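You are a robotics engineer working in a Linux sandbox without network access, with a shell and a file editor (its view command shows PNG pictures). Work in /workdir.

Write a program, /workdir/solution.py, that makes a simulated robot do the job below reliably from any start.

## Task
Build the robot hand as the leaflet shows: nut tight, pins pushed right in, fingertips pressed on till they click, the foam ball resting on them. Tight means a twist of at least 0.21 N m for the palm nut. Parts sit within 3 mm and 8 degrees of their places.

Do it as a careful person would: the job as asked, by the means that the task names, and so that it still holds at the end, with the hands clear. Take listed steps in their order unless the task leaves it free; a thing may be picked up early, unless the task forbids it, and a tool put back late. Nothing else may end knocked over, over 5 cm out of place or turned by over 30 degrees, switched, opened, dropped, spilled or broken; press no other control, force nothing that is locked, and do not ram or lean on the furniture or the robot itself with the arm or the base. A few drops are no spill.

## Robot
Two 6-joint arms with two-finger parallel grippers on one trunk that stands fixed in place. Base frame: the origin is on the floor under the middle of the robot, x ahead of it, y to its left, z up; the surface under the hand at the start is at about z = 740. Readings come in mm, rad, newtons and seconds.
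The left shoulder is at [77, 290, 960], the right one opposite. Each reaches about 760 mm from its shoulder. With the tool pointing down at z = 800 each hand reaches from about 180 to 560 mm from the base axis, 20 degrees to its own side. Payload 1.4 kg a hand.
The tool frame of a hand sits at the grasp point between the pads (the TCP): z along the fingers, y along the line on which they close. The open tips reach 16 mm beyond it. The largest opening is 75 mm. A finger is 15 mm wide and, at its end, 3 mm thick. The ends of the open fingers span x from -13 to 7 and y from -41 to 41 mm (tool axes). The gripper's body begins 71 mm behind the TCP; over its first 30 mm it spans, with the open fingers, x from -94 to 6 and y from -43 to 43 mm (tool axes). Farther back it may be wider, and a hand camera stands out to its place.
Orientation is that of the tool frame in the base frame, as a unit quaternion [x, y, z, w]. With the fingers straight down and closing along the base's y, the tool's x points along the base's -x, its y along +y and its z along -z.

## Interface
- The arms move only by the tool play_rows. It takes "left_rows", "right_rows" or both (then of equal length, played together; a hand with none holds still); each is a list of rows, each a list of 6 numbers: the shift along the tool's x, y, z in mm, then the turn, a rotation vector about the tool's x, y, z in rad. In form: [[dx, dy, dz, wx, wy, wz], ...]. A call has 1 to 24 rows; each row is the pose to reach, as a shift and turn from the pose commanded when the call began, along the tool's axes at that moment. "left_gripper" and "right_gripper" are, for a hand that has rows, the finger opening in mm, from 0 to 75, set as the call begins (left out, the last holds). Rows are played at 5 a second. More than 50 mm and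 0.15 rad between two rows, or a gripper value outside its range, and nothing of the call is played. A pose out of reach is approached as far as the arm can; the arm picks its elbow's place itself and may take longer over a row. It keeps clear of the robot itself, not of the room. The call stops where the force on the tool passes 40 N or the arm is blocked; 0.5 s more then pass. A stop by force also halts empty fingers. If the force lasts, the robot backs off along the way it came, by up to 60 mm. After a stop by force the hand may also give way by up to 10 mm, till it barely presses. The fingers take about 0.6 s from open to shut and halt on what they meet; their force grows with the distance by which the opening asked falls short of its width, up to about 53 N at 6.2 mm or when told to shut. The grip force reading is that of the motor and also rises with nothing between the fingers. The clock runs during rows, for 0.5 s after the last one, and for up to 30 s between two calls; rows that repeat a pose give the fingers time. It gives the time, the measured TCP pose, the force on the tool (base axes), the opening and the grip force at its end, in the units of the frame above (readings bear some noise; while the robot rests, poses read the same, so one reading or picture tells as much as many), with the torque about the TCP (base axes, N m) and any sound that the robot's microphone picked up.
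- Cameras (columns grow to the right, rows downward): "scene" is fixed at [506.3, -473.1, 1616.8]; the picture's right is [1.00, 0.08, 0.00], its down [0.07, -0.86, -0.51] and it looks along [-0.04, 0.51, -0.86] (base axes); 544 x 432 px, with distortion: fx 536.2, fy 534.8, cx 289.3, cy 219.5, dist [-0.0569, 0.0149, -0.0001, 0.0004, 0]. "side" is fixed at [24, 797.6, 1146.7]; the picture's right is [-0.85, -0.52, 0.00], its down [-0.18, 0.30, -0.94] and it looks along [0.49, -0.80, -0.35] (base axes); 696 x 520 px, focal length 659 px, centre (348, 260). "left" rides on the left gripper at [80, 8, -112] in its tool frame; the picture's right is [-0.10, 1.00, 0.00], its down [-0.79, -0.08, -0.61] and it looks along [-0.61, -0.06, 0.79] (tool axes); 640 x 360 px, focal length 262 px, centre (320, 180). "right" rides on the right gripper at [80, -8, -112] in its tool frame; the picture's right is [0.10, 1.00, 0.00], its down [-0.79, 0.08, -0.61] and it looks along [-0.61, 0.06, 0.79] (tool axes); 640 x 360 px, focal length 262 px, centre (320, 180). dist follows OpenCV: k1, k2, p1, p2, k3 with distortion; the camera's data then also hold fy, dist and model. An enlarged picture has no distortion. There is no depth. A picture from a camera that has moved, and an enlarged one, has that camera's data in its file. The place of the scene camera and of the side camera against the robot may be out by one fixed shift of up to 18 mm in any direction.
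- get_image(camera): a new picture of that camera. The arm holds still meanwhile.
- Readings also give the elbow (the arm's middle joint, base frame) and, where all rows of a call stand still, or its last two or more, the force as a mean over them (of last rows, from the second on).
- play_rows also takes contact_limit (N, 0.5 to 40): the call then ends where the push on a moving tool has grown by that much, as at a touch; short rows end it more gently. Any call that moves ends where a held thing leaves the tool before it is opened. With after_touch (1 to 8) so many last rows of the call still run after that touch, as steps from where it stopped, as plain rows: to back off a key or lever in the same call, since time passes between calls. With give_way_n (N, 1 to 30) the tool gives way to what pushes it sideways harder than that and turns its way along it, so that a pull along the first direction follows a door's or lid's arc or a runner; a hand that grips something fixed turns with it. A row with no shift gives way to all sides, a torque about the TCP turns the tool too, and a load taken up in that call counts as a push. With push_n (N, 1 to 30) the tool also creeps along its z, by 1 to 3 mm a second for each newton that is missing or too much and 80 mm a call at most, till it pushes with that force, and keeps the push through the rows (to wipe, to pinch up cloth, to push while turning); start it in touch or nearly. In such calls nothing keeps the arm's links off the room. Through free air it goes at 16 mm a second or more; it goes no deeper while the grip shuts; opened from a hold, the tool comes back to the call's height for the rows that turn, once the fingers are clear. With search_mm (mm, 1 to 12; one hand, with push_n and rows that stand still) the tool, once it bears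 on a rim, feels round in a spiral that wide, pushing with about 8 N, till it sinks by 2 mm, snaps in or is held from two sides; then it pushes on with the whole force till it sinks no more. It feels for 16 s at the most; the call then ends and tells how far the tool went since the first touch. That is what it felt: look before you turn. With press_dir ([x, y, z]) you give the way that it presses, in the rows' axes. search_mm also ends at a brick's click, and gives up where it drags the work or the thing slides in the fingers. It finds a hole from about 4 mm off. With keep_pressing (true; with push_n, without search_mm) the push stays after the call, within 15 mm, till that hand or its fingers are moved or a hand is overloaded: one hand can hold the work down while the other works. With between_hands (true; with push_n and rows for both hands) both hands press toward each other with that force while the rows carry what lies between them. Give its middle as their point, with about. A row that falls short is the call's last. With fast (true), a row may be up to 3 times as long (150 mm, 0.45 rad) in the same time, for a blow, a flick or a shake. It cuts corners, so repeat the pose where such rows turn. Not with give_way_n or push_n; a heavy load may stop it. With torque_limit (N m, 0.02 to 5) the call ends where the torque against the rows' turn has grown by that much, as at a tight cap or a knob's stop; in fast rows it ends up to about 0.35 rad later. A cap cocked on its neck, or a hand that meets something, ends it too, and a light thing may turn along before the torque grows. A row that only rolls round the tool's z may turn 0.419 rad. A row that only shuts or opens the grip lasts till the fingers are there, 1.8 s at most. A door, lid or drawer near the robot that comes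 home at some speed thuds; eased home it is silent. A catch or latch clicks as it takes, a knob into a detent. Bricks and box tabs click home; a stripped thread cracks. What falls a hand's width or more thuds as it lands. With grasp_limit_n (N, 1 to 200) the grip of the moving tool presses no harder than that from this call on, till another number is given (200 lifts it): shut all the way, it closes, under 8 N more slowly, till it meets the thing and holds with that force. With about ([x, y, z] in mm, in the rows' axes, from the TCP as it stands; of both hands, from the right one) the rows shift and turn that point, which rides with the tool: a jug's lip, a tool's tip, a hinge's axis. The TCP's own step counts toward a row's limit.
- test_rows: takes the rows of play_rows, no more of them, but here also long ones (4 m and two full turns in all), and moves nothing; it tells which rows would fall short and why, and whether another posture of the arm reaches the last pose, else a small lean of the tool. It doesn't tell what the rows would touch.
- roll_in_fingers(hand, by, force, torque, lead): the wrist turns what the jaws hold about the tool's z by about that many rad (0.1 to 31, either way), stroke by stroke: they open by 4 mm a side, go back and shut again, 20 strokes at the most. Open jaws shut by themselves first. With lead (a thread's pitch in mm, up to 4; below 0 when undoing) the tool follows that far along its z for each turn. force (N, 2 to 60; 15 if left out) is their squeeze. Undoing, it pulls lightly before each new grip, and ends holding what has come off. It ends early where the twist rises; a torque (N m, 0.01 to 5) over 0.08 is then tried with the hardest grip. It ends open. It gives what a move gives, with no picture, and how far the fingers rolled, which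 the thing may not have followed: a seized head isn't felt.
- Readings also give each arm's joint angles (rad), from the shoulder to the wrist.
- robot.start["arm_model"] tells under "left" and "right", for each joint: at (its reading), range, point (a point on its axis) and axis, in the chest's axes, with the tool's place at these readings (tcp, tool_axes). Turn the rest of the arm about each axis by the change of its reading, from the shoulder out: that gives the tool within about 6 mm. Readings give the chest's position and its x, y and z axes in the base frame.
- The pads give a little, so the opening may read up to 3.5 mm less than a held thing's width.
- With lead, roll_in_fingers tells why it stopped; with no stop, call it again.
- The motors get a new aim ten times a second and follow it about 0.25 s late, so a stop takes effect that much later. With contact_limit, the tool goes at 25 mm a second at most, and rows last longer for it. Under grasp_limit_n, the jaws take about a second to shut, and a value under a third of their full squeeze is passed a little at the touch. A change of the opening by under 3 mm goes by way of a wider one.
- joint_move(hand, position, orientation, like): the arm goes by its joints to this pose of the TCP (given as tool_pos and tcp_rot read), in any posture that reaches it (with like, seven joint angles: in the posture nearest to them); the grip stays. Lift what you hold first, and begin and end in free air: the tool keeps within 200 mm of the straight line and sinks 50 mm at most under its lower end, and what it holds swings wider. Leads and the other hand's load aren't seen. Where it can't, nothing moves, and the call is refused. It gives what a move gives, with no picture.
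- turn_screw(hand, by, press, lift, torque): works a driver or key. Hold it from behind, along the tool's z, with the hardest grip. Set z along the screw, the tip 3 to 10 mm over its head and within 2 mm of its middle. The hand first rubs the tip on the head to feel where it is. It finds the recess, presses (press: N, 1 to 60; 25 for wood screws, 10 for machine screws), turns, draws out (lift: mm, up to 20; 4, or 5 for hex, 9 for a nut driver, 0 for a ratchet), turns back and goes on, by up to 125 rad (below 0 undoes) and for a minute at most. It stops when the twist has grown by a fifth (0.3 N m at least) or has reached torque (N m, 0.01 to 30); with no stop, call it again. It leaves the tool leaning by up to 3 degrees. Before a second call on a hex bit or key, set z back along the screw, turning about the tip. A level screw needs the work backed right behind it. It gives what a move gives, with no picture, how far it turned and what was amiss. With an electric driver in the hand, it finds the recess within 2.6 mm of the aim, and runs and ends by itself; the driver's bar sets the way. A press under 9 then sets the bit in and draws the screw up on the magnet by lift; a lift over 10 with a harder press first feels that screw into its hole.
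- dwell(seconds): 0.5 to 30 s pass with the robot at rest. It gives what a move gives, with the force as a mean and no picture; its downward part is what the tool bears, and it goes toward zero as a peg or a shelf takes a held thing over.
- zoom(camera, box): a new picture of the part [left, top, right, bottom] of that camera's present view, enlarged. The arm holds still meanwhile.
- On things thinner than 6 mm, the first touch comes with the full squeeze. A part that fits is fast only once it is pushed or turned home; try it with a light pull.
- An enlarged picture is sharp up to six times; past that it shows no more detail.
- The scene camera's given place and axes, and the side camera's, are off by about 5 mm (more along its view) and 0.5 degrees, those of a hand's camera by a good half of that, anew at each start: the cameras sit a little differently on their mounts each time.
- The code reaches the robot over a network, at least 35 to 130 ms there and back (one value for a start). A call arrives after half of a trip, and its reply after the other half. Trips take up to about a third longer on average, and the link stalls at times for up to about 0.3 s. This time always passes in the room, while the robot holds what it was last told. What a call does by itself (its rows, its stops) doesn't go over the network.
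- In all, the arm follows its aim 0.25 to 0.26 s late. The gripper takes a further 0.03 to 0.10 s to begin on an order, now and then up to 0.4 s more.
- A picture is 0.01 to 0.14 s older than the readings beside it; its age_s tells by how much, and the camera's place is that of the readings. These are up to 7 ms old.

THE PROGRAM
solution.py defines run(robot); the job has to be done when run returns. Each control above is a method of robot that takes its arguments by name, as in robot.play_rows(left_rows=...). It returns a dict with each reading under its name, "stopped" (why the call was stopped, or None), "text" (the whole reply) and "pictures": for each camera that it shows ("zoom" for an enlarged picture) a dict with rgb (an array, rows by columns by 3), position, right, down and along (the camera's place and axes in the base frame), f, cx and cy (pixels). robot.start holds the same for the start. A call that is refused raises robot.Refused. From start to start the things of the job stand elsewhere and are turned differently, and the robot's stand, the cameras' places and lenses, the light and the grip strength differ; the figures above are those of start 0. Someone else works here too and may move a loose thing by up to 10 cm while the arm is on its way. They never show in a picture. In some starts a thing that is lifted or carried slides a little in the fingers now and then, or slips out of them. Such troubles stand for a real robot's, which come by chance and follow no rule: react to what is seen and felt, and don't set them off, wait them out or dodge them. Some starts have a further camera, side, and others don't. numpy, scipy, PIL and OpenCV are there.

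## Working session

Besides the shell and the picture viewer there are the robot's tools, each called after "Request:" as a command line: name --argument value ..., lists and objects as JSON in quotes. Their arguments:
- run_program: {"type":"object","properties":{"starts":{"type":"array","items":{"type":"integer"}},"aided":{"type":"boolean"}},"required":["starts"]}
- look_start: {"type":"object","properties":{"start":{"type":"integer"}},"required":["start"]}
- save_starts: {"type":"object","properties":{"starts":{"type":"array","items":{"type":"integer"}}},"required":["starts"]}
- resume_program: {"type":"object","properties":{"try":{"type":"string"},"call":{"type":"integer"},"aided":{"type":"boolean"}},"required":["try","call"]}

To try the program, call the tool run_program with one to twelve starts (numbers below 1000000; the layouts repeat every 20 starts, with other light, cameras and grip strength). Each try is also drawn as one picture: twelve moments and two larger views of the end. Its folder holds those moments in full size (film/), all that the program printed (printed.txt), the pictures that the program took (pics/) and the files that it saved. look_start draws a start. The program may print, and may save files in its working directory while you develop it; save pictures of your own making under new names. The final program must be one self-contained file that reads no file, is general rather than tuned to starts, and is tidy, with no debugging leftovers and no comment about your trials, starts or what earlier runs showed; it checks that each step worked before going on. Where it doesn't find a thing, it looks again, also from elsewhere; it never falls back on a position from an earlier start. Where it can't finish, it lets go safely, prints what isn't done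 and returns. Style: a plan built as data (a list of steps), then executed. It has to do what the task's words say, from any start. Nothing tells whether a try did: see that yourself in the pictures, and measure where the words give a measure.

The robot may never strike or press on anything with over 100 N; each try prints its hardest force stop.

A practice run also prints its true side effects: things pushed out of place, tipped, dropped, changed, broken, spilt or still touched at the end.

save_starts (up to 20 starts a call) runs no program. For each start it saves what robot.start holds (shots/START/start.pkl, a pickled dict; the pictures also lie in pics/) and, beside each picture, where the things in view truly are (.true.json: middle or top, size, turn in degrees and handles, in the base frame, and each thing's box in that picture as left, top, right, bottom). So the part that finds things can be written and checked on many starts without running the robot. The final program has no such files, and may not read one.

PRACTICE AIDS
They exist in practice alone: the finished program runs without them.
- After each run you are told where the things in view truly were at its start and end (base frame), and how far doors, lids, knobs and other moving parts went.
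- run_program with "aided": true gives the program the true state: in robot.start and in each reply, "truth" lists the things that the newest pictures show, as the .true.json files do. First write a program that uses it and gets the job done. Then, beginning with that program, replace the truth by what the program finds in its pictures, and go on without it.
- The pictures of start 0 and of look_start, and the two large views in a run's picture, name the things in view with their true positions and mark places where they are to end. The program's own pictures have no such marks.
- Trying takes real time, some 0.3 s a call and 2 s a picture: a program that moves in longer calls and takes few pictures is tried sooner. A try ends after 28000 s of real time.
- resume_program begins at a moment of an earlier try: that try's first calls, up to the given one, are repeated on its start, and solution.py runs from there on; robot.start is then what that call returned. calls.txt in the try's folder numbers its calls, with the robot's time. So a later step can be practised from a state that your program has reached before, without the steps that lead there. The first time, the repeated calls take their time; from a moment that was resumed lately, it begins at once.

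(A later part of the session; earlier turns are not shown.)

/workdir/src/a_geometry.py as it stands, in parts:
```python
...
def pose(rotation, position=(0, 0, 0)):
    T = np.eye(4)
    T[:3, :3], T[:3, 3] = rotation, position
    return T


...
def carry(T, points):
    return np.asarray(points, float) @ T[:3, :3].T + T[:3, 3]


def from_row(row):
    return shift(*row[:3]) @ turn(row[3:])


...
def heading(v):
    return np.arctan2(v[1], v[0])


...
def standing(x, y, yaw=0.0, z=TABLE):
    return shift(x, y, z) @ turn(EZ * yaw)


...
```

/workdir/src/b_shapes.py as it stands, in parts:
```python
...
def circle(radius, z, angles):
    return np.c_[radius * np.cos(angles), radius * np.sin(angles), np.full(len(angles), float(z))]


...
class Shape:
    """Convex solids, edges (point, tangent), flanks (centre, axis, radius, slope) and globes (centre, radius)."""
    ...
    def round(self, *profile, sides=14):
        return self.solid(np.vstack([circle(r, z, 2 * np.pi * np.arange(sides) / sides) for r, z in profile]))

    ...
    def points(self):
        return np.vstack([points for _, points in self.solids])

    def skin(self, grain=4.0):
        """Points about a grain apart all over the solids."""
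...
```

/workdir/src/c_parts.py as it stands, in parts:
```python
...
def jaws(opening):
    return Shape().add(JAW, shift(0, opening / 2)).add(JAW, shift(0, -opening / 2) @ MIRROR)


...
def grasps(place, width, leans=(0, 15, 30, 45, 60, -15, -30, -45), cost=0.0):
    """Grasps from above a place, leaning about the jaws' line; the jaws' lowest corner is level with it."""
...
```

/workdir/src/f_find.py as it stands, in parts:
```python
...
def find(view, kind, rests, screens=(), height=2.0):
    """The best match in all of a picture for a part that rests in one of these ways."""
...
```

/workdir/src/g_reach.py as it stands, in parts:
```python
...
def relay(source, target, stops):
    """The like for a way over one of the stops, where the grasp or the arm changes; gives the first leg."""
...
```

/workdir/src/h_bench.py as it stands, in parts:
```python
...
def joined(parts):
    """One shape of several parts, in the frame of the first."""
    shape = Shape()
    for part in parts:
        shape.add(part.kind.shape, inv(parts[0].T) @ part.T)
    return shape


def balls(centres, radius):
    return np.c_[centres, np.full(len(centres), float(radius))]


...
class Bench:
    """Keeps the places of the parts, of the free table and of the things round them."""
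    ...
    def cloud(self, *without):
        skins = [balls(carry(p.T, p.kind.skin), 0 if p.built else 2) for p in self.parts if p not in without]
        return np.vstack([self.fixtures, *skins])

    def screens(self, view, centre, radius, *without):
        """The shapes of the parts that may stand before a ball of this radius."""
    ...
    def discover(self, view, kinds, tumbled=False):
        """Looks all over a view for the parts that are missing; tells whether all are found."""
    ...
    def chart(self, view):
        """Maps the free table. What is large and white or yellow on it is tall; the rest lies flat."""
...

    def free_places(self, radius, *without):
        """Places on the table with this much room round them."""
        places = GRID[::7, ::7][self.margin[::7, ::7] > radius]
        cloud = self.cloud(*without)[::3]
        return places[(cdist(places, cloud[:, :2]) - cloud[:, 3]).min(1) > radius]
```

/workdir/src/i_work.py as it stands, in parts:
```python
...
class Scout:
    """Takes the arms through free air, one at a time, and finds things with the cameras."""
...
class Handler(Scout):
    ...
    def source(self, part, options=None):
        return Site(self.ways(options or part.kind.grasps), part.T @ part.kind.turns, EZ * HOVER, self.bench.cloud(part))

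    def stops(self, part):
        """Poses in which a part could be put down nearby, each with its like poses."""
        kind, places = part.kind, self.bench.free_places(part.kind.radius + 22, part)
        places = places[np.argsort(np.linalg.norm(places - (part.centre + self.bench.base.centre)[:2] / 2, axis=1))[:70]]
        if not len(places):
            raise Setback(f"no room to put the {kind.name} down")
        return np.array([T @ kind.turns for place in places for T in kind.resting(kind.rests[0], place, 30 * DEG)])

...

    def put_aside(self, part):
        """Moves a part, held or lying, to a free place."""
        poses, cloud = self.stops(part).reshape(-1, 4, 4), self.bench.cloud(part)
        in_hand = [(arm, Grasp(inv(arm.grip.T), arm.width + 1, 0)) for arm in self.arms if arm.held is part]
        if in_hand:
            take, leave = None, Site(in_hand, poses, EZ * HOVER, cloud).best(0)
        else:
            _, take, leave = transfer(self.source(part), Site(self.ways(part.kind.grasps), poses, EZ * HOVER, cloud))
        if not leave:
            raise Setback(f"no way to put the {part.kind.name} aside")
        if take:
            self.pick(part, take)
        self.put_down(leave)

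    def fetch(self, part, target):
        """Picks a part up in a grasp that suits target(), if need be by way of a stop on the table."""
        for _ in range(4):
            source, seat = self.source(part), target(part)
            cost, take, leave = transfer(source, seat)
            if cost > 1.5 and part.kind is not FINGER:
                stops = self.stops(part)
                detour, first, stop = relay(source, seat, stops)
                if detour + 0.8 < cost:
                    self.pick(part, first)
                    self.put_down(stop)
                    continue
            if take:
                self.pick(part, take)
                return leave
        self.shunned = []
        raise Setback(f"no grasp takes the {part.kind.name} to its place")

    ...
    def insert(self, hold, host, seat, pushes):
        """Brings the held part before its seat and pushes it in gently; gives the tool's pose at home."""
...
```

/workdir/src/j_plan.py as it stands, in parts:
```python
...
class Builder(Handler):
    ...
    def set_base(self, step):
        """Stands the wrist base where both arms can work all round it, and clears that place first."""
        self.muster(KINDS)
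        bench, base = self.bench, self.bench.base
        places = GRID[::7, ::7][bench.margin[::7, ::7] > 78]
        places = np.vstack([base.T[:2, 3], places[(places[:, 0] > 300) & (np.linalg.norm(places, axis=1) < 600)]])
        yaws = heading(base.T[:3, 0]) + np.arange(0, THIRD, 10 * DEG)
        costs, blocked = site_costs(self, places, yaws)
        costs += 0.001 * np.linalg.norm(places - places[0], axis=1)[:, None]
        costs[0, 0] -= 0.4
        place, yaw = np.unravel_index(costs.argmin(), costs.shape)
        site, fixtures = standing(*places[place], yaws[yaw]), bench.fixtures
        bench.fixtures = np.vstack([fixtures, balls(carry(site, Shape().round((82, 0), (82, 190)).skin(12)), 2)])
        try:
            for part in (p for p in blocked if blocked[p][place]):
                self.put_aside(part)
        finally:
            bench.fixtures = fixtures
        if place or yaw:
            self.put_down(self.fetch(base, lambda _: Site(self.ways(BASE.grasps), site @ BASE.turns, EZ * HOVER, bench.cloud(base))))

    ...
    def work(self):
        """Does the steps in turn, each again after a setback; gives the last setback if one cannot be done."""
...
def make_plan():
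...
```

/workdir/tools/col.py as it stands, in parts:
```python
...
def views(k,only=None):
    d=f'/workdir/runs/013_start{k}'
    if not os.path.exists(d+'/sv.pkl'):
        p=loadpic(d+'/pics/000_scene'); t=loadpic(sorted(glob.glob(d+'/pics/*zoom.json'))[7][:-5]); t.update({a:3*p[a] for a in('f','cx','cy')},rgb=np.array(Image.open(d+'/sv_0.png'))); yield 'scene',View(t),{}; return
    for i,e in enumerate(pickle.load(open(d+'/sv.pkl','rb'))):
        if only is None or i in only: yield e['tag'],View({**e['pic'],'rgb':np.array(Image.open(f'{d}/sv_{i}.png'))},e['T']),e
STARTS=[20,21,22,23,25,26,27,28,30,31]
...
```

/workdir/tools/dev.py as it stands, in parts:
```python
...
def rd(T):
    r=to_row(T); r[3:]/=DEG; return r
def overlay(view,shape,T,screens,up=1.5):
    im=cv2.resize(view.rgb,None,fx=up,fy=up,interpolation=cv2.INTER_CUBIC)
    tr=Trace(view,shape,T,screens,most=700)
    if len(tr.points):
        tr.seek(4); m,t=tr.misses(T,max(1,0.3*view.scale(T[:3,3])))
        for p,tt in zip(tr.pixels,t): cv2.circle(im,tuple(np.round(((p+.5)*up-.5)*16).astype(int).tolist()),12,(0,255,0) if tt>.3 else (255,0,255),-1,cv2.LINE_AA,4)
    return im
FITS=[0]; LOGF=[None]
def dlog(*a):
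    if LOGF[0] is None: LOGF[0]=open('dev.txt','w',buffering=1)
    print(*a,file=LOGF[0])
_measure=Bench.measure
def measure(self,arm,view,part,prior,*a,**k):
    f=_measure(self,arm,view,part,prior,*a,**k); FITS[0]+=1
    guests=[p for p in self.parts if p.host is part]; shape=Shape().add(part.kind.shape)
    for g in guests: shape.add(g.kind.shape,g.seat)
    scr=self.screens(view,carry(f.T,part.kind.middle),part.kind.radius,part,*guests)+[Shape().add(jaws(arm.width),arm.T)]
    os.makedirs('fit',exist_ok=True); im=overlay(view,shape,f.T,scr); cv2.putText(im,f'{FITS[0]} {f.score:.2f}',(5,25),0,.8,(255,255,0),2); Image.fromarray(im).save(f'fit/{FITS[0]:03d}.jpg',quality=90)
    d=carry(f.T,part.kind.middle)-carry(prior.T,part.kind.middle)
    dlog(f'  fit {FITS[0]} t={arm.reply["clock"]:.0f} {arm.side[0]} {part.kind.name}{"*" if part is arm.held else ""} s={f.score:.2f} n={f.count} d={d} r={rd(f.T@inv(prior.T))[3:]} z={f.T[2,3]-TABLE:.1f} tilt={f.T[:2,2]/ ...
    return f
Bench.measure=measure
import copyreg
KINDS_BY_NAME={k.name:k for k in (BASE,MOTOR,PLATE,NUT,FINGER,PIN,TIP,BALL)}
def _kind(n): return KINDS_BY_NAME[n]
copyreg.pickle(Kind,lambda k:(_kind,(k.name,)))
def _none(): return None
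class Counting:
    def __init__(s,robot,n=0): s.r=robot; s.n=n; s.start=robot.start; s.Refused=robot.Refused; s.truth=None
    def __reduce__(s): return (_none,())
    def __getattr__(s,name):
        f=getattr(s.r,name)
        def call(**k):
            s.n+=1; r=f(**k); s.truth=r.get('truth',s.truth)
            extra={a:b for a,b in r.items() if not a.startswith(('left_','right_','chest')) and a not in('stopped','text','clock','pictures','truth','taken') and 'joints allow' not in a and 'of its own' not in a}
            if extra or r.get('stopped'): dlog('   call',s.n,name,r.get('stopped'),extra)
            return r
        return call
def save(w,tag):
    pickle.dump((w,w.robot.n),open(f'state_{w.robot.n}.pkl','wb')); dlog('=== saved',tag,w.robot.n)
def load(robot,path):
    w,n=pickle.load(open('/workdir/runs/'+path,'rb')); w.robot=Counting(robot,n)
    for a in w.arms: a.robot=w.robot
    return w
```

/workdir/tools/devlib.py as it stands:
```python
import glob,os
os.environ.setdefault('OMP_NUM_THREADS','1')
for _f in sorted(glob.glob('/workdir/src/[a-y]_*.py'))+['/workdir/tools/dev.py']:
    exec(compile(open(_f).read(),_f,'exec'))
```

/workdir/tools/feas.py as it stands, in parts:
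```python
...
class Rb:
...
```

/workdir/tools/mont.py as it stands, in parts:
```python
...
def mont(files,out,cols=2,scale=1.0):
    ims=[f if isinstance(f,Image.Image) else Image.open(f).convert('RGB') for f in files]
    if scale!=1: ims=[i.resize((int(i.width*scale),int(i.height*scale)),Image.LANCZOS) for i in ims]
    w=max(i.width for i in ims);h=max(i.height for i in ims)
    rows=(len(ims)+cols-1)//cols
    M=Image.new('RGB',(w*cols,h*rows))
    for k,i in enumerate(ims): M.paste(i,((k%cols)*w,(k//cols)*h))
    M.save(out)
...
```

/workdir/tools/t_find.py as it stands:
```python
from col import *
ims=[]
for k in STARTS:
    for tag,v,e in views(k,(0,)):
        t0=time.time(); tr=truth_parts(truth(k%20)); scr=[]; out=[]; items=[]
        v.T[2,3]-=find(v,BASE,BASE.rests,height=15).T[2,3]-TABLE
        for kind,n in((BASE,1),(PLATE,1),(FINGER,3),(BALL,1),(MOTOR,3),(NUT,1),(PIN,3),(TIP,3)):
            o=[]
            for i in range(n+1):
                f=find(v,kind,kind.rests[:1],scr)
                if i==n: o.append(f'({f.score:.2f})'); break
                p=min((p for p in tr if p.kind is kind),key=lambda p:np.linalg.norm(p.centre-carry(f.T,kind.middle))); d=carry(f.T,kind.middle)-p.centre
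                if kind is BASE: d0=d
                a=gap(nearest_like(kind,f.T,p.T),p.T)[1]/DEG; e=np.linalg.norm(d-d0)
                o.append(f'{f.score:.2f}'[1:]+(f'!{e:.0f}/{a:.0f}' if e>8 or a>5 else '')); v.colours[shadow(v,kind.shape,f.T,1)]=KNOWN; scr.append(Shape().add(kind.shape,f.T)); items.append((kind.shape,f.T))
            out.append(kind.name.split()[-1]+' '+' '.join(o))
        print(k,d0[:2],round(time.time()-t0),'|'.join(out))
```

View /workdir/runs/013_start20/sv_0.png

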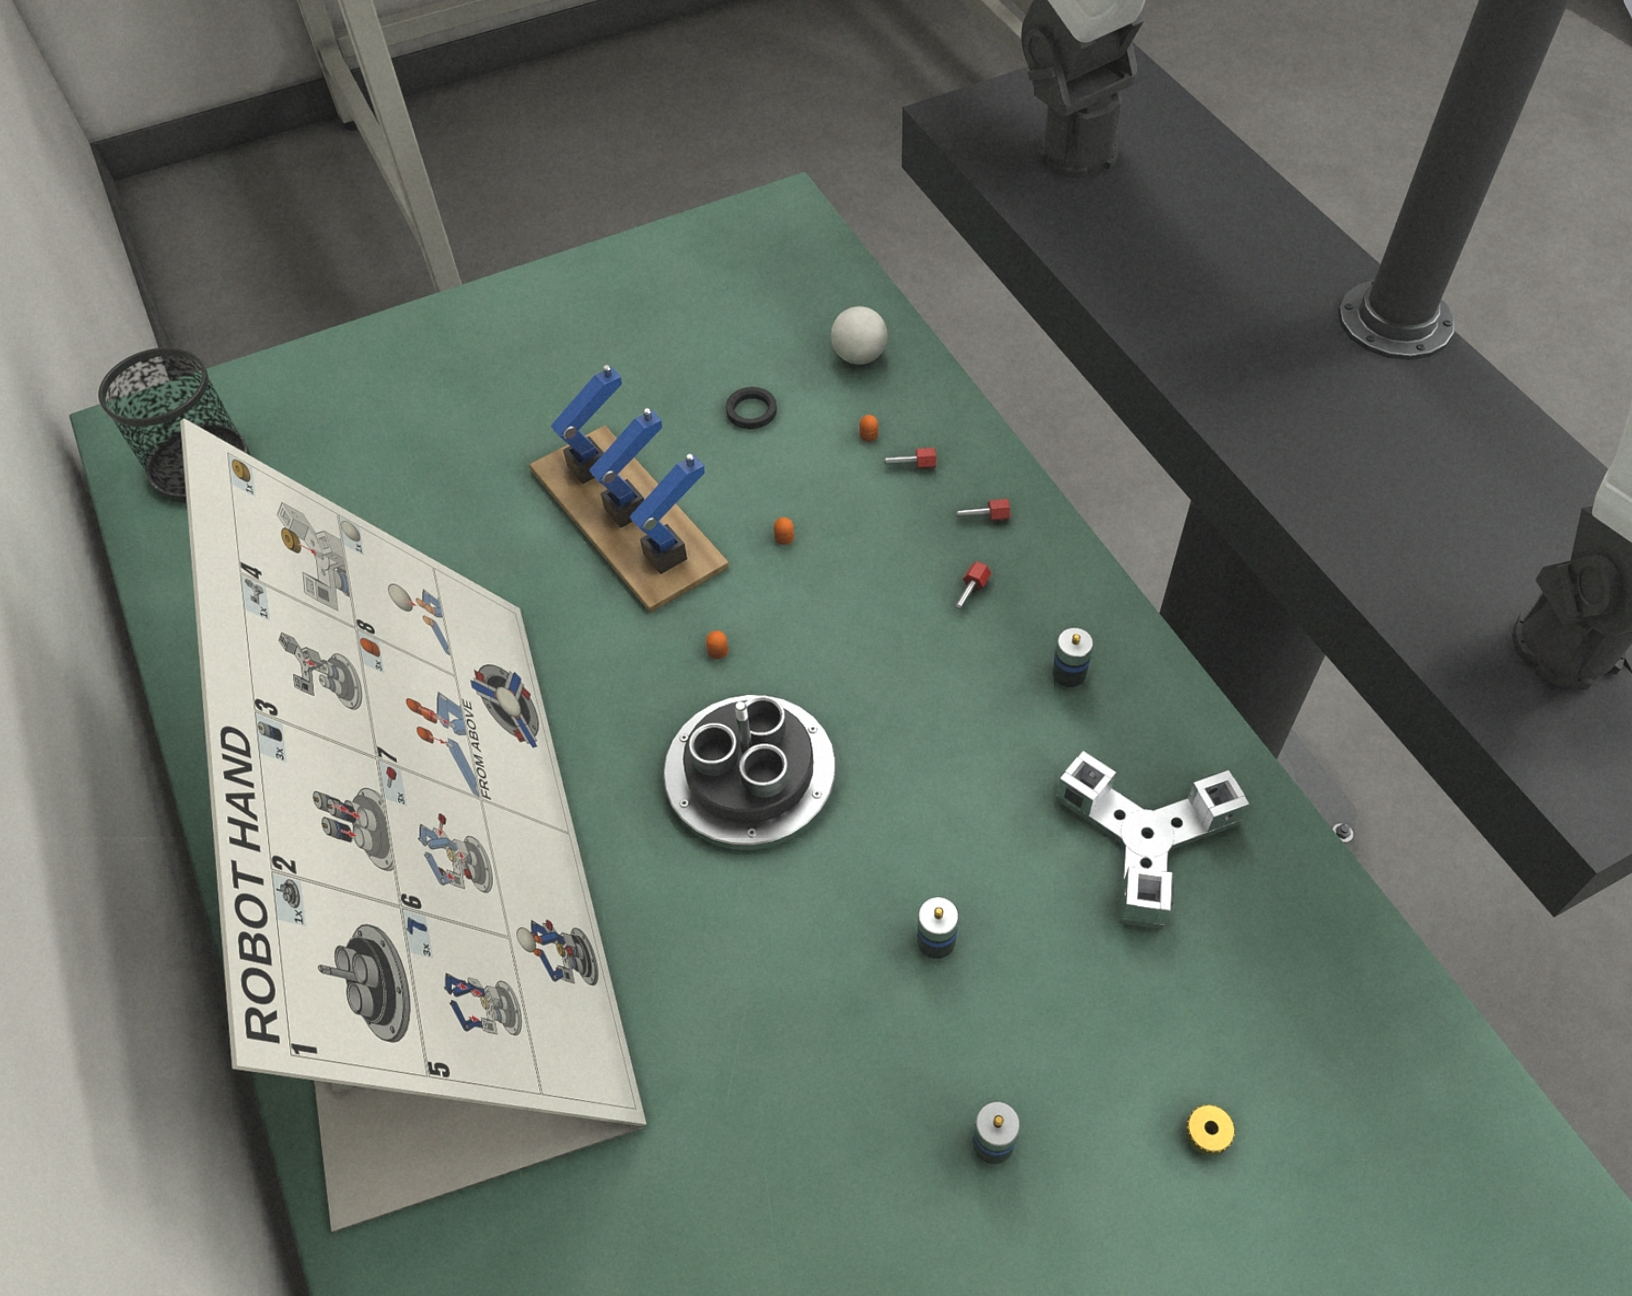

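```bash
cd /workdir && cat shots/0/pics/000_scene.true.json | head -c 3500; echo; ls pics v; df -h . | tail -1; du -sh runs
```

```text
{"time_s": 0.0, "things": [{"name": "wrist base", "centre": [560.0, 70.0, 787.0], "size": [124.0, 124.0, 93.0], "yaw": -113.0, "tilt": 0, "foot_top_z": [740.0, 833.0], "box": [304, 175, 370, 233]}, {"name": "palm plate", "centre": [326.0, 248.0, 755.0], "size": [131.0, 113.0, 31.0], "yaw": 83.0, "tilt": 0, "foot_top_z": [740.0, 771.0], "box": [231, 97, 260, 153]}, {"name": "finger motor", "centre": [504.0, 244.0, 764.0], "size": [26.0, 26.0, 49.0], "yaw": 129.0, "tilt": 0, "foot_top_z": [740.0, 789.0], "box": [307, 116, 320, 138]}, {"name": "robot finger", "centre": [526.0, -141.0, 795.0], "size": [62.0, 14.0, 95.0], "yaw": 10.0, "tilt": 2, "foot_top_z": [747.0, 844.0], "box": [295, 283, 335, 307]}, {"name": "knuckle pin", "centre": [338.0, 3.0, 748.0], "size": [18.0, 16.0, 44.0], "yaw": -55.0, "tilt": 90, "foot_top_z": [740.0, 756.0], "box": [204, 220, 227, 235]}, {"name": "finger motor", "centre": [309.0, 103.0, 764.0], "size": [26.0, 26.0, 49.0], "yaw": -2.0, "tilt": 0, "foot_top_z": [740.0, 789.0], "box": [207, 166, 216, 188]}, {"name": "robot finger", "centre": [536.0, -200.0, 795.0], "size": [62.0, 14.0, 95.0], "yaw": 10.0, "tilt": 2, "foot_top_z": [747.0, 844.0], "box": [299, 320, 340, 341]}, {"name": "knuckle pin", "centre": [290.0, -61.0, 748.0], "size": [18.0, 16.0, 44.0], "yaw": -111.0, "tilt": 90, "foot_top_z": [740.0, 756.0], "box": [171, 251, 196, 261]}, {"name": "finger motor", "centre": [538.0, 376.0, 764.0], "size": [26.0, 26.0, 49.0], "yaw": -88.0, "tilt": 0, "foot_top_z": [740.0, 789.0], "box": [325, 70, 338, 92]}, {"name": "robot finger", "centre": [546.0, -259.0, 795.0], "size": [62.0, 14.0, 95.0], "yaw": 10.0, "tilt":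 2, "foot_top_z": [747.0, 844.0], "box": [303, 358, 345, 379]}, {"name": "knuckle pin", "centre": [314.0, -139.0, 748.0], "size": [18.0, 16.0, 44.0], "yaw": -114.0, "tilt": 90, "foot_top_z": [740.0, 756.0], "box": [178, 287, 202, 303]}, {"name": "small foam ball", "centre": [291.0, -276.0, 765.0], "size": [50.0, 50.0, 50.0], "yaw": -91.0, "tilt": 0, "foot_top_z": [740.0, 790.0], "box": [143, 356, 176, 389]}, {"name": "fingertip", "centre": [536.0, -41.0, 750.0], "size": [16.0, 16.0, 21.0], "yaw": 130.0, "tilt": 0, "foot_top_z": [740.0, 761.0], "box": [317, 249, 327, 261]}, {"name": "fingertip", "centre": [442.0, -119.0, 750.0], "size": [16.0, 16.0, 21.0], "yaw": 89.0, "tilt": 0, "foot_top_z": [740.0, 761.0], "box": [261, 285, 271, 297]}, {"name": "fingertip", "centre": [328.0, -187.0, 750.0], "size": [16.0, 16.0, 21.0], "yaw": -76.0, "tilt": 0, "foot_top_z": [740.0, 761.0], "box": [189, 318, 199, 329]}, {"name": "palm nut", "centre": [418.0, 434.0, 747.0], "size": [28.0, 28.0, 14.0], "yaw": 75.0, "tilt": 0, "foot_top_z": [740.0, 754.0], "box": [273, 59, 286, 71]}]}
pics:

v:
a.png
b.png
c.png
/dev/vda        252G  2.4G   79G   3% /
969M	runs
```

```bash
cd /workdir && python - <<'E'
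s=open('tools/dev.py').read()
a=s.index('_measure=Bench.measure'); b=s.index('import copyreg')
s=s[:a]+'''_measure=Bench.measure
KEEP=[True]
def measure(self,arm,view,parts,prior,*a,**k):
    f=_measure(self,arm,view,parts,prior,*a,**k); FITS[0]+=1
    part=parts[0]; shape=joined(parts); pts=carry(f.T,shape.points()); c=pts.mean(0)
    scr=self.screens(view,c,np.linalg.norm(pts-c,axis=1).max(),*parts)+[Shape().add(jaws(arm.width),arm.T)]
    if KEEP[0]:
        os.makedirs('fit',exist_ok=True); im=overlay(view,shape,f.T,scr); cv2.putText(im,f'{FITS[0]} {f.score:.2f}',(5,25),0,.8,(255,255,0),2); Image.fromarray(im).save(f'fit/{FITS[0]:03d}.jpg',quality=85)
        pickle.dump(dict(pic=getattr(arm.robot,'pics',0),f=view.f,centre=view.centre,C=view.T,tool=arm.T,width=arm.width,held=arm.held,parts=parts,all=self.parts,prior=prior,fit=f,args=(a,k)),open(f'fit/{FITS[0]:03d}.pkl','wb'))
    d=carry(f.T,part.kind.middle)-carry(prior.T,part.kind.middle)
    dlog(f'  fit {FITS[0]} c{arm.robot.n} t={arm.reply["clock"]:.0f} {arm.side[0]} {part.kind.name}{"*" if part is arm.held else ""}{"+%d"%(len(parts)-1) if len(parts)>1 else ""} s={f.score:.2f} n={f.count} d={d} r={rd(f.T@inv(prior.T))[3:]} z={f.T[2,3]-TABLE:.1f} tilt={f.T[:2,2]/DEG}')
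    return f
Bench.measure=measure
'''+s[b:]
a=s.index('class Counting')
s=s[:a]+'''class Counting:
    def __init__(s,robot,n=0): s.r=robot; s.n=n; s.start=robot.start; s.Refused=robot.Refused; s.truth=None; s.pics=0; s.log=open('replies.txt','w',buffering=1)
    def __reduce__(s): return (_none,())
    def __getattr__(s,name):
        f=getattr(s.r,name)
        def call(**k):
            s.n+=1; r=f(**k); s.truth=r.get('truth',s.truth); s.pics+=bool(r.get('pictures'))
            extra={a:b for a,b in r.items() if not a.startswith(('left_','right_','chest')) and a not in('stopped','text','clock','pictures','truth','taken') and 'joints allow' not in a and 'of its own' not in a}
            if extra or r.get('stopped'): dlog('   call',s.n,name,r.get('stopped'),extra)
            print(f'#{s.n} {name}',r['text'],file=s.log)
            return r
        return call
def save(w,tag):
    pickle.dump((w,w.robot.n,w.robot.start),open(f'state_{w.robot.n}.pkl','wb')); dlog('=== saved',tag,w.robot.n)
def load(robot,path):
    w,n,start=pickle.load(open('/workdir/runs/'+path,'rb')); w.robot=Counting(robot,n); w.robot.start=start
    for a in w.arms: a.robot=w.robot
    plan=make_plan(); w.todo=plan[[s.text for s in plan].index(w.todo[0].text):]
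    return w
def _logged(cls,name,text):
    f=getattr(cls,name)
    def g(self,*a,**k):
        r=f(self,*a,**k); dlog(' ',name,text(self,r,*a)); return r
    setattr(cls,name,g)
def _hold(h): return f'{h.arm.side[0]} lean {np.sqrt(h.grasp.cost)/DEG:.0f} open {h.opening:.0f} cost {h.cost:.2f}'
_logged(Handler,'pick',lambda s,r,p,h:f'{p.kind.name} {_hold(h)} w={h.arm.width} at {h.T[:2,3]}')
_logged(Handler,'put_down',lambda s,r,h:f'{_hold(h)} at {h.T[:2,3]} yaw {heading(h.T[:3,0])/DEG:.0f}')
_logged(Handler,'insert',lambda s,r,h,*a:f'{_hold(h)} off={(h.arm.T-r)[:3,3]} load={h.arm.load[:3]} F={h.arm.reply[h.arm.side+"_wrist_force"]}')
_logged(Scout,'inspect',lambda s,r,a,p,h:f'{p.kind.name} {r:.2f}')
class Enough(Exception): pass
def dev_run(robot,state=None,until=None):
    import traceback
    w=load(robot,state) if state else Builder(Counting(robot),make_plan())
    t0=time.process_time()
    class Todo(list):
        def __reduce__(s): return (list,(list(s),))
        def __getitem__(s,i):
            r=list.__getitem__(s,i)
            if isinstance(i,slice):
                w.todo=Todo(r); save(w,f'after {list.__getitem__(s,0).text} t={max(a.reply["clock"] for a in w.arms):.0f} cpu={time.process_time()-t0:.0f}')
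                if until and until in list.__getitem__(s,0).text: raise Enough
                return w.todo
            return r
    w.todo=Todo(w.todo); rec=Builder.recover
    def recover(self,sb): dlog('!!! setback',sb,' < '.join(f.name for f in traceback.extract_tb(sb.__traceback__)[::-1])); return rec(self,sb)
    Builder.recover=recover
    try: sb=w.work()
    except Enough: return
    if w.todo:
        print('FAILED at',w.todo[0].text)
        for action in (w.recover,w.withdraw):
            with suppress(Setback,robot.Refused): action(sb)
    else: print('built')
'''
open('tools/dev.py','w').write(s)
E
rm tools/put.py; sed -i '/^if __name__/,$d' tools/feas.py
cd tools && time python -c "
from devlib import *
print(EYELET.round(2)); print(PIN.rests[0].round(2)); print((EYELET@CLAMPS[0].tool).round(1)); print((EYELET@PIN.grasps[0].tool).round(1)); print((PIN.rests[0]@PIN.grasps[0].tool).round(1))
" && cd .. && time python tools/t_find.py
```

```text
[[  0.   -1.   -0.   53. ]
 [  0.    0.   -1.  -14.5]
 [  1.    0.    0.   21. ]
 [  0.    0.    0.    1. ]]
[[ 0.   0.  -1.   0. ]
 [ 0.   1.   0.   0. ]
 [ 1.   0.   0.   7.9]
 [ 0.   0.   0.   1. ]]
[[ 1.  -0.   0.  53. ]
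 [-0.  -1.   0.  -9.5]
 [ 0.   0.  -1.  30.9]
 [ 0.   0.   0.   1. ]]
[[ -0.   -1.    0.   53. ]
 [ -1.    0.    0.  -23.5]
 [  0.    0.   -1.   30.4]
 [  0.    0.    0.    1. ]]
[[-1.   0.   0.  -9. ]
 [ 0.   1.   0.   0. ]
 [ 0.   0.  -1.  17.3]
 [ 0.   0.   0.   1. ]]
20 [-2.8 -1.7] 19 base .68 (0.08)|plate .67 (0.17)|finger .69 .67 .67 (0.00)|ball .86 (0.10)|motor .71 .70 .51 (0.00)|nut .68 (0.00)|pin .72 .66 .63 (0.00)|fingertip .95 .94 .94 (0.00)
21 [  4.  -11.8] 20 base .69 (0.03)|plate .66 (0.14)|finger .62 .63 .68 (0.00)|ball .86 (0.11)|motor .75 .74 .69 (0.00)|nut .71 (0.00)|pin .75 .70 .59 (0.00)|fingertip .95 .95 .94 (0.00)
22 [-9.9  2.2] 22 base .69 (0.02)|plate .67 (0.13)|finger .70 .68 .65 (0.00)|ball .91 (0.12)|motor .75 .73 .70 (0.00)|nut .75 (0.29)|pin .68 .67 .65 (0.00)|fingertip .94 .92 .89 (0.00)
23 [8.  0.2] 22 base .69 (0.04)|plate .62 (0.13)|finger .55 .54 .61 (0.00)|ball .79 (0.16)|motor .78 .75 .72 (0.00)|nut .74 (0.00)|pin .64 .63 .54 (0.00)|fingertip .94 .94 .93 (0.00)
25 [ 1.4 -0.7] 21 base .64 (0.04)|plate .68 (0.12)|finger .64 .64 .55 (0.00)|ball .80 (0.14)|motor .64 .61 .58 (0.00)|nut .72 (0.00)|pin .77 .73 .71 (0.00)|fingertip .90 .91 .91 (0.00)
26 [-2.1  2.8] 22 base .75 (0.04)|plate .58 (0.13)|finger .68 .72 .69 (0.00)|ball .88 (0.10)|motor .81 .77 .68 (0.00)|nut .80 (0.28)|pin .69 .66 .60 (0.00)|fingertip .95 .95 .94 (0.00)
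27 [ 0.2 -1.7] 20 base .57 (0.06)|plate .66 (0.15)|finger .65 .65 .62 (0.00)|ball .86 (0.11)|motor .76 .76 .74 (0.00)|nut .71 (0.24)|pin .70 .69 .33 (0.00)|fingertip .93 .93 .88 (0.00)
28 [ 2. 14.] 23 base .69 (0.06)|plate .61 (0.16)|finger .67 .67!9/3 .63 (0.00)|ball .89 (0.14)|motor .76 .68 .64 (0.08)|nut .78 (0.14)|pin .70 .68 .55 (0.00)|fingertip .92 .92 .92 (0.00)
30 [7.9 0.2] 21 base .70 (0.03)|plate .72 (0.22)|finger .66 .64 .71 (0.00)|ball .84 (0.12)|motor .70 .66 .64 (0.00)|nut .69 (0.19)|pin .71 .63 .62 (0.00)|fingertip .96 .96 .95 (0.00)
31 [13.5 -8.8] 23 base .69 (0.03)|plate .55 (0.13)|finger .63 .66 .70 (0.00)|ball .80 (0.11)|motor .73 .72 .70 (0.00)|nut .69 (0.25)|pin .65 .57 .54 (0.00)|fingertip .96 .95 .95 (0.00)
real	0m0.628s
user	0m0.485s
sys	0m0.071s

real	3m33.544s
user	3m31.805s
sys	0m1.939s
```

```bash
cd /workdir && cat > tools/t_chart.py <<'E'
from col import *
ims=[]
def chart_img(b):
    im=np.zeros(GRID.shape[:2]+(3,),np.uint8); im[...,1]=np.clip(b.margin*2,0,150)+(b.margin>0)*50
    c=b.cloud(); c=c[np.argsort(c[:,2])]
    for x,y,z,r in c:
        h=z-TABLE; cv2.circle(im,(int((y+600)/CELL),int((x-140)/CELL)),max(0,int(r/CELL)-1),(int(min(255,80+h)),int(min(255,max(0,h-120)*1.3)),int(max(0,200-2*h))),-1)
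    return Image.fromarray(im[::-1,::-1])
if __name__=='__main__':
  for k in STARTS:
    for tag,v,e in views(k,(0,)):
        w=Builder(Rb(k%20),make_plan())
        v.T[2,3]-=find(v,BASE,BASE.rests,height=15).T[2,3]-TABLE
        print(k,w.bench.discover(v,KINDS)); w.bench.chart(v); ims.append(chart_img(w.bench)); pickle.dump(w.bench,open(f'/workdir/v/bench_{k%20}.pkl','wb'))
  mont(ims,'v/a.png',3,1.2)
E
time python tools/t_chart.py
```

```text
20 True
21 True
22 True
23 True
25 True
26 True
27 True
28 True
30 True
31 True
real	2m43.495s
user	2m41.875s
sys	0m1.836s
```

View /workdir/v/a.png

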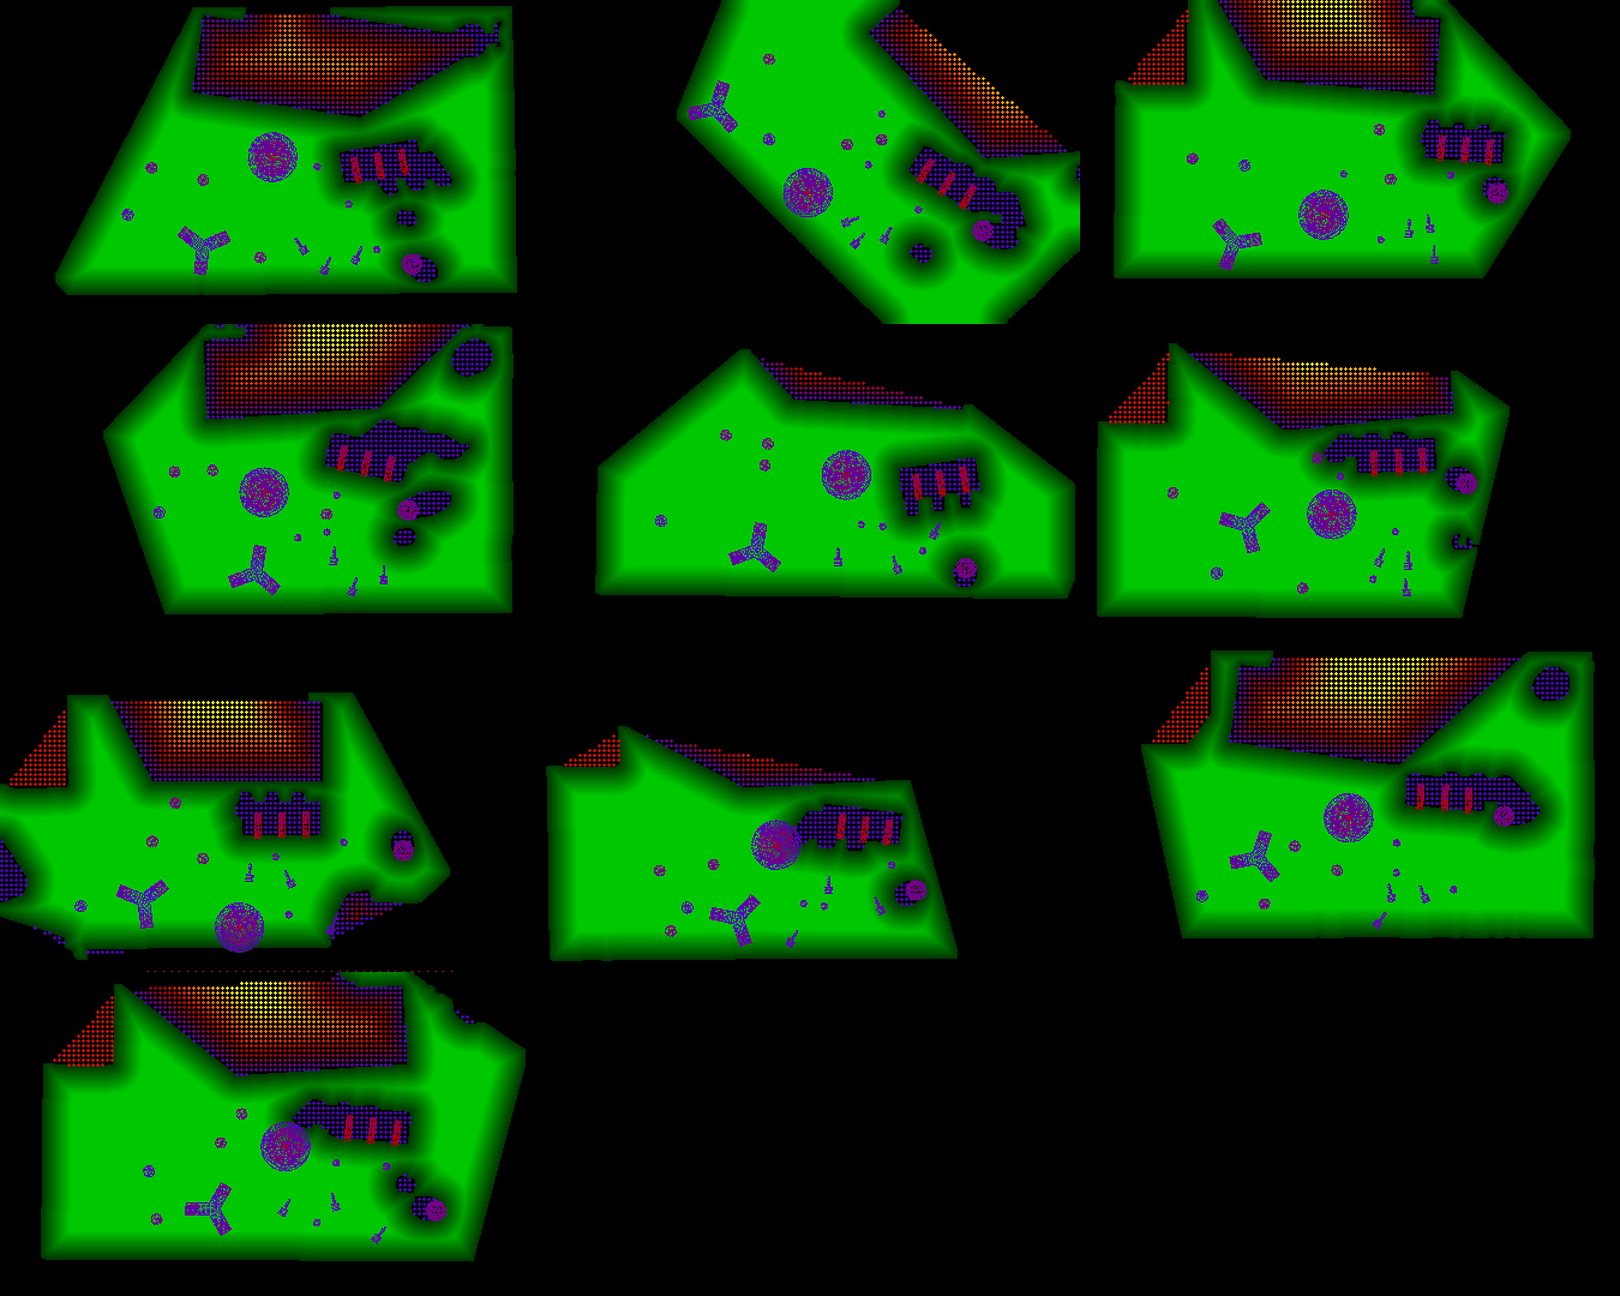

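```bash
cd /workdir && cat > tools/dry.py <<'E'
"""kinematic dry run of the plan: perfect arm, perfect sight"""
import sys; sys.path.insert(0,'/workdir/tools')
import devlib
from feas import *
class Fake:
    class Refused(Exception): pass
    def __init__(s,k): s.start=Rb(k).start; s.r=dict(s.start); s.n=0; s.rows=0; s.turned=0
    def play_rows(s,**k):
        s.n+=1; r=s.r=dict(s.r); r['stopped']=None; r['text']='click'
        side='left' if 'left_rows' in k else 'right'; s.rows+=len(k[side+'_rows'])
        T=pose(Rotation.from_quat(r[side+'_tcp_rot']).as_matrix(),r[side+'_tool_pos'])@from_row(np.array(k[side+'_rows'][-1]))
        r[side+'_tcp_rot']=Rotation.from_matrix(T[:3,:3]).as_quat(); r[side+'_tool_pos']=T[:3,3]; r['clock']=s.rows*.2+s.n*.6
        g=k.get(side+'_gripper')
        if g is not None: r[side+'_grip_width']=g if g else s.w.way[1].width-1
        if 'torque_limit' in k: s.turned+=.14*len(k[side+'_rows'])
        r[side+'_torque']=[0,0,0.6 if s.turned>10 else 0.05]
        return r
def look(self,centre=None,radius=None): self.robot.looks=getattr(self.robot,'looks',0)+1; return None
Arm.look=look
Bench.measure=lambda self,arm,view,parts,prior,*a,**k:Fit(prior.T,prior.doubt,.9,100)
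Scout.calibrate=lambda s,a:None
def dry(k,verbose=False,bench=None):
    r=Fake(k); w=r.w=Builder(r,make_plan()); w.todo=w.todo[1:]
    w.bench=bench or pickle.load(open(f'/workdir/v/bench_{k}.pkl','rb'))
    devlib.LOGF[0]=sys.stdout if verbose else open(f'/workdir/v/dry_{k}.txt','w')
    t0=time.time(); sb=w.work()
    print(k,'left',len(w.todo),'calls',r.n,'looks',r.looks,'t',round(r.r['clock']),'cpu',round(time.time()-t0),flush=True)
    if sb and verbose: raise sb
if __name__=='__main__':
    for k in sys.argv[1:]: dry(int(k),len(sys.argv)==2)
E
time python tools/dry.py 0 2>&1 | cut -c1-150 | tail -80
```

```text
stand the wrist base within reach: no way to put the pin aside
stand the wrist base within reach: no way to put the pin aside
stand the wrist base within reach: no way to put the pin aside
stand the wrist base within reach: no way to put the pin aside
stand the wrist base within reach: no way to put the pin aside
stand the wrist base within reach: no way to put the pin aside
stand the wrist base within reach: no way to put the pin aside
Traceback (most recent call last):
  File "/workdir/tools/dry.py", line 30, in <module>
    for k in sys.argv[1:]: dry(int(k),len(sys.argv)==2)
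                           ~~~^^^^^^^^^^^^^^^^^^^^^^^^^
  File "/workdir/tools/dry.py", line 27, in dry
    print(k,'left',len(w.todo),'calls',r.n,'looks',r.looks,'t',round(r.r['clock']),'cpu',round(time.time()-t0),flush=True)
                                                   ^^^^^^^
AttributeError: 'Fake' object has no attribute 'looks'
real	0m25.046s
user	0m24.794s
sys	0m0.216s
```

```bash
cd /workdir && cat > tools/ed.py <<'E'
def sub(path,old,new,count=1):
    path=path if '/' in path else [f for f in __import__('glob').glob('/workdir/src/*.py') if f.split('/')[-1].startswith(path)][0]
    s=open(path).read(); assert s.count(old)>=1,('missing',old[:70]); assert count!=1 or s.count(old)==1,('many',old[:70])
    open(path,'w').write(s.replace(old,new))
E
python - <<'E'
import sys; sys.path.insert(0,'tools')
from ed import sub
sub('h_','''    def free_places(self, radius, *without):
        """Places on the table with this much room round them."""
        places = GRID[::7, ::7][self.margin[::7, ::7] > radius]
        cloud = self.cloud(*without)[::3]
        return places[(cdist(places, cloud[:, :2]) - cloud[:, 3]).min(1) > radius]''','''    def free_places(self, radius, cloud):
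        """Places on the table with this much room round them."""
        places = GRID[::7, ::7][self.margin[::7, ::7] > radius]
        return places[(cdist(places, cloud[::3, :2]) - cloud[::3, 3]).min(1) > radius]''')
sub('i_','''    def stops(self, part):
        """Poses in which a part could be put down nearby, each with its like poses."""
        kind, places = part.kind, self.bench.free_places(part.kind.radius + 22, part)''','''    def stops(self, part, cloud):
        """Poses in which a part could be put down nearby, each with its like poses."""
        kind, places = part.kind, self.bench.free_places(part.kind.radius + 22, cloud)''')
sub('i_','''    def put_aside(self, part):
        """Moves a part, held or lying, to a free place."""
        poses, cloud = self.stops(part).reshape(-1, 4, 4), self.bench.cloud(part)''','''    def put_aside(self, part, *reserved):
        """Moves a part, held or lying, to a place that is free and not reserved."""
        cloud = np.vstack([self.bench.cloud(part), *reserved])
        poses = self.stops(part, cloud).reshape(-1, 4, 4)''')
sub('i_','''                stops = self.stops(part)
                detour, first, stop = relay(source, seat, stops)''','''                detour, first, stop = relay(source, seat, self.stops(part, source.cloud))''')
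sub('j_','''        site, fixtures = standing(*places[place], yaws[yaw]), bench.fixtures
        bench.fixtures = np.vstack([fixtures, balls(carry(site, Shape().round((82, 0), (82, 190)).skin(12)), 2)])
        try:
            for part in (p for p in blocked if blocked[p][place]):
                self.put_aside(part)
        finally:
            bench.fixtures = fixtures
''','''        site = standing(*places[place], yaws[yaw])
        for part in (p for p in blocked if blocked[p][place]):
            self.put_aside(part, balls(carry(site, Shape().round((82, 0), (82, 190)).skin(12)), 2))
''')
sub('tools/dry.py','s.turned=0','s.turned=0; s.looks=0')
E
time python tools/dry.py 0 2>&1 | cut -c1-150 | tail -80
```

```text
  pick pin r lean 0 open 38 cost 0.00 w=17.1 at [330.8  -5.1]
  put_down r lean 0 open 38 cost 0.00 at [ 386.7 -162. ] yaw 30
  pick pin l lean 0 open 38 cost 0.01 w=17.1 at [281.2 -64.2]
  put_down l lean 0 open 38 cost 0.00 at [469.9 303. ] yaw 0
  pick wrist base l lean 30 open 28 cost 0.15 w=7 at [557.2  68.3]
  put_down l lean 30 open 28 cost 0.14 at [329. -12.] yaw -73
  pick motor l lean 0 open 46 cost 0.00 w=25 at [500.2 242.1]
  insert l lean 0 open 46 cost 0.00 off=[-1.7  1.  -7.4] load=[-0. -0. -2.] F=[0.3, 0.4, 0.5]
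  inspect motor 0.00
  pick motor r lean 0 open 46 cost 0.02 w=25 at [305.7  99. ]
  insert r lean 0 open 46 cost 0.00 off=[-1.1 -1.3 -7.8] load=[-0. -0. -2.] F=[-0.2, -0.3, -0.4]
  inspect motor 0.00
  pick motor l lean 15 open 46 cost 0.03 w=25 at [530.  370.7]
  insert l lean 15 open 46 cost 0.13 off=[-4.2  5.1 -6.8] load=[-0. -0. -2.] F=[0.3, 0.4, 0.5]
  inspect motor 0.00
  pick palm plate l lean 0 open 48 cost 0.01 w=27 at [332.1 242.2]
  insert l lean 0 open 48 cost 0.10 off=[ -8.4   7.4 -10.9] load=[-0. -0. -2.] F=[0.3, 0.4, 0.5]
  inspect palm plate 0.00
  pick palm nut l lean 0 open 48 cost 0.00 w=27 at [413.2 430.4]
  insert l lean 0 open 48 cost 0.48 off=[-0.5  0.7 -5.1] load=[-0. -0. -2.] F=[0.3, 0.4, 0.5]
  inspect palm nut 0.00
  inspect palm nut 0.00
  pick finger r lean 15 open 34 cost 0.03 w=13 at [ 548.  -194.8]
  insert r lean 15 open 34 cost 0.38 off=[-1.3 -1.8 -4.6] load=[-0. -0. -2.] F=[-0.2, -0.3, -0.4]
  inspect finger 0.00
  pick finger r lean 15 open 34 cost 0.03 w=13 at [ 557.8 -255. ]
  insert r lean 15 open 34 cost 0.49 off=[-1.6 -1.4 -4.6] load=[-0. -0. -2.] F=[-0.2, -0.3, -0.4]
  inspect finger 0.00
  pick finger r lean 15 open 34 cost 0.04 w=13 at [ 537.2 -137.9]
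  insert r lean 15 open 34 cost 0.03 off=[-2.6 -2.8 -6.4] load=[-0. -0. -2.] F=[-0.2, -0.3, -0.4]
  inspect finger 0.00
  pick pin l lean 45 open 38 cost 0.31 w=17.1 at [469.9 303. ]
  insert l lean 45 open 38 cost 0.55 off=[-0.3 -3.6  2. ] load=[-0.2 -1.  -0. ] F=[0.3, 0.4, 0.5]
  inspect pin 0.00
  inspect pin 0.00
  pick pin r lean 0 open 38 cost 0.00 w=17.1 at [ 386.7 -162. ]
  put_down r lean 0 open 38 cost 0.04 at [434.    2.9] yaw 90
  pick pin l lean 0 open 38 cost 0.02 w=17.1 at [434.    2.9]
  insert l lean 0 open 38 cost 0.24 off=[5.  1.4 1.1] load=[ 1.   0.3 -0. ] F=[0.3, 0.4, 0.5]
  inspect pin 0.00
  inspect pin 0.00
  pick pin r lean 15 open 38 cost 0.14 w=17.1 at [ 306.8 -141.9]
  insert r lean 15 open 38 cost 0.26 off=[-4.1  2.9  1.1] load=[-0.7  0.7 -0. ] F=[-0.2, -0.3, -0.4]
  inspect pin 0.00
  inspect pin 0.00
  pick fingertip r lean 15 open 36 cost 0.03 w=15 at [ 326.4 -191.4]
  insert r lean 15 open 36 cost 0.04 off=[-2.1 -2.5 -5.1] load=[-0. -0. -2.] F=[-0.2, -0.3, -0.4]
  inspect fingertip 0.00
  pick fingertip r lean 15 open 36 cost 0.03 w=15 at [533.6 -43.3]
  insert r lean 15 open 36 cost 0.04 off=[-2.4 -2.3 -5.2] load=[-0. -0. -2.] F=[-0.2, -0.3, -0.4]
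  inspect fingertip 0.00
  pick fingertip r lean 15 open 36 cost 0.03 w=15 at [ 439.9 -121.6]
  insert r lean 15 open 36 cost 0.03 off=[-2.2 -2.4 -5.9] load=[-0. -0. -2.] F=[-0.2, -0.3, -0.4]
  inspect fingertip 0.00
  pick foam ball r lean 15 open 70 cost 0.05 w=49 at [ 289.8 -280.6]
  insert r lean 15 open 70 cost 0.03 off=[-0.7 -0.8 -1.9] load=[-0.  -0.  -0.7] F=[-0.2, -0.3, -0.4]
  inspect foam ball 0.00
0 left 0 calls 368 looks 129 t 725 cpu 28
real	0m28.056s
user	0m27.926s
sys	0m0.112s
```

```bash
cd /workdir && (python tools/dry.py 1 2 3 5 > v/d1.txt 2>&1 & python tools/dry.py 6 7 8 10 11 > v/d2.txt 2>&1; wait); cat v/d1.txt v/d2.txt | cut -c1-150 | uniq -c
cat > solution.py <<'E'
import sys; sys.path.insert(0,'/workdir/tools')
from devlib import *
def run(robot): dev_run(robot)
E
```

```text
      7 stand the wrist base within reach: no way to put the motor aside
      1 1 left 22 calls 0 looks 0 t 0 cpu 15
      7 put the second finger on the palm plate: no grasp takes the finger to its place
      1 2 left 13 calls 201 looks 60 t 377 cpu 13
      7 put the palm plate on the wrist base: out of the left arm's reach
      1 3 left 17 calls 136 looks 41 t 194 cpu 7
      1 5 left 0 calls 352 looks 126 t 679 cpu 23
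      7 put the second pin on the palm plate: no grasp takes the pin to its place
      1 6 left 9 calls 210 looks 75 t 403 cpu 30
      7 stand the wrist base within reach: no way to put the pin aside
      1 7 left 22 calls 13 looks 3 t 24 cpu 23
      7 stand the wrist base within reach: no way to put the pin aside
      1 8 left 22 calls 0 looks 0 t 0 cpu 22
      1 10 left 0 calls 353 looks 126 t 691 cpu 30
      1 11 left 0 calls 359 looks 129 t 680 cpu 24
```

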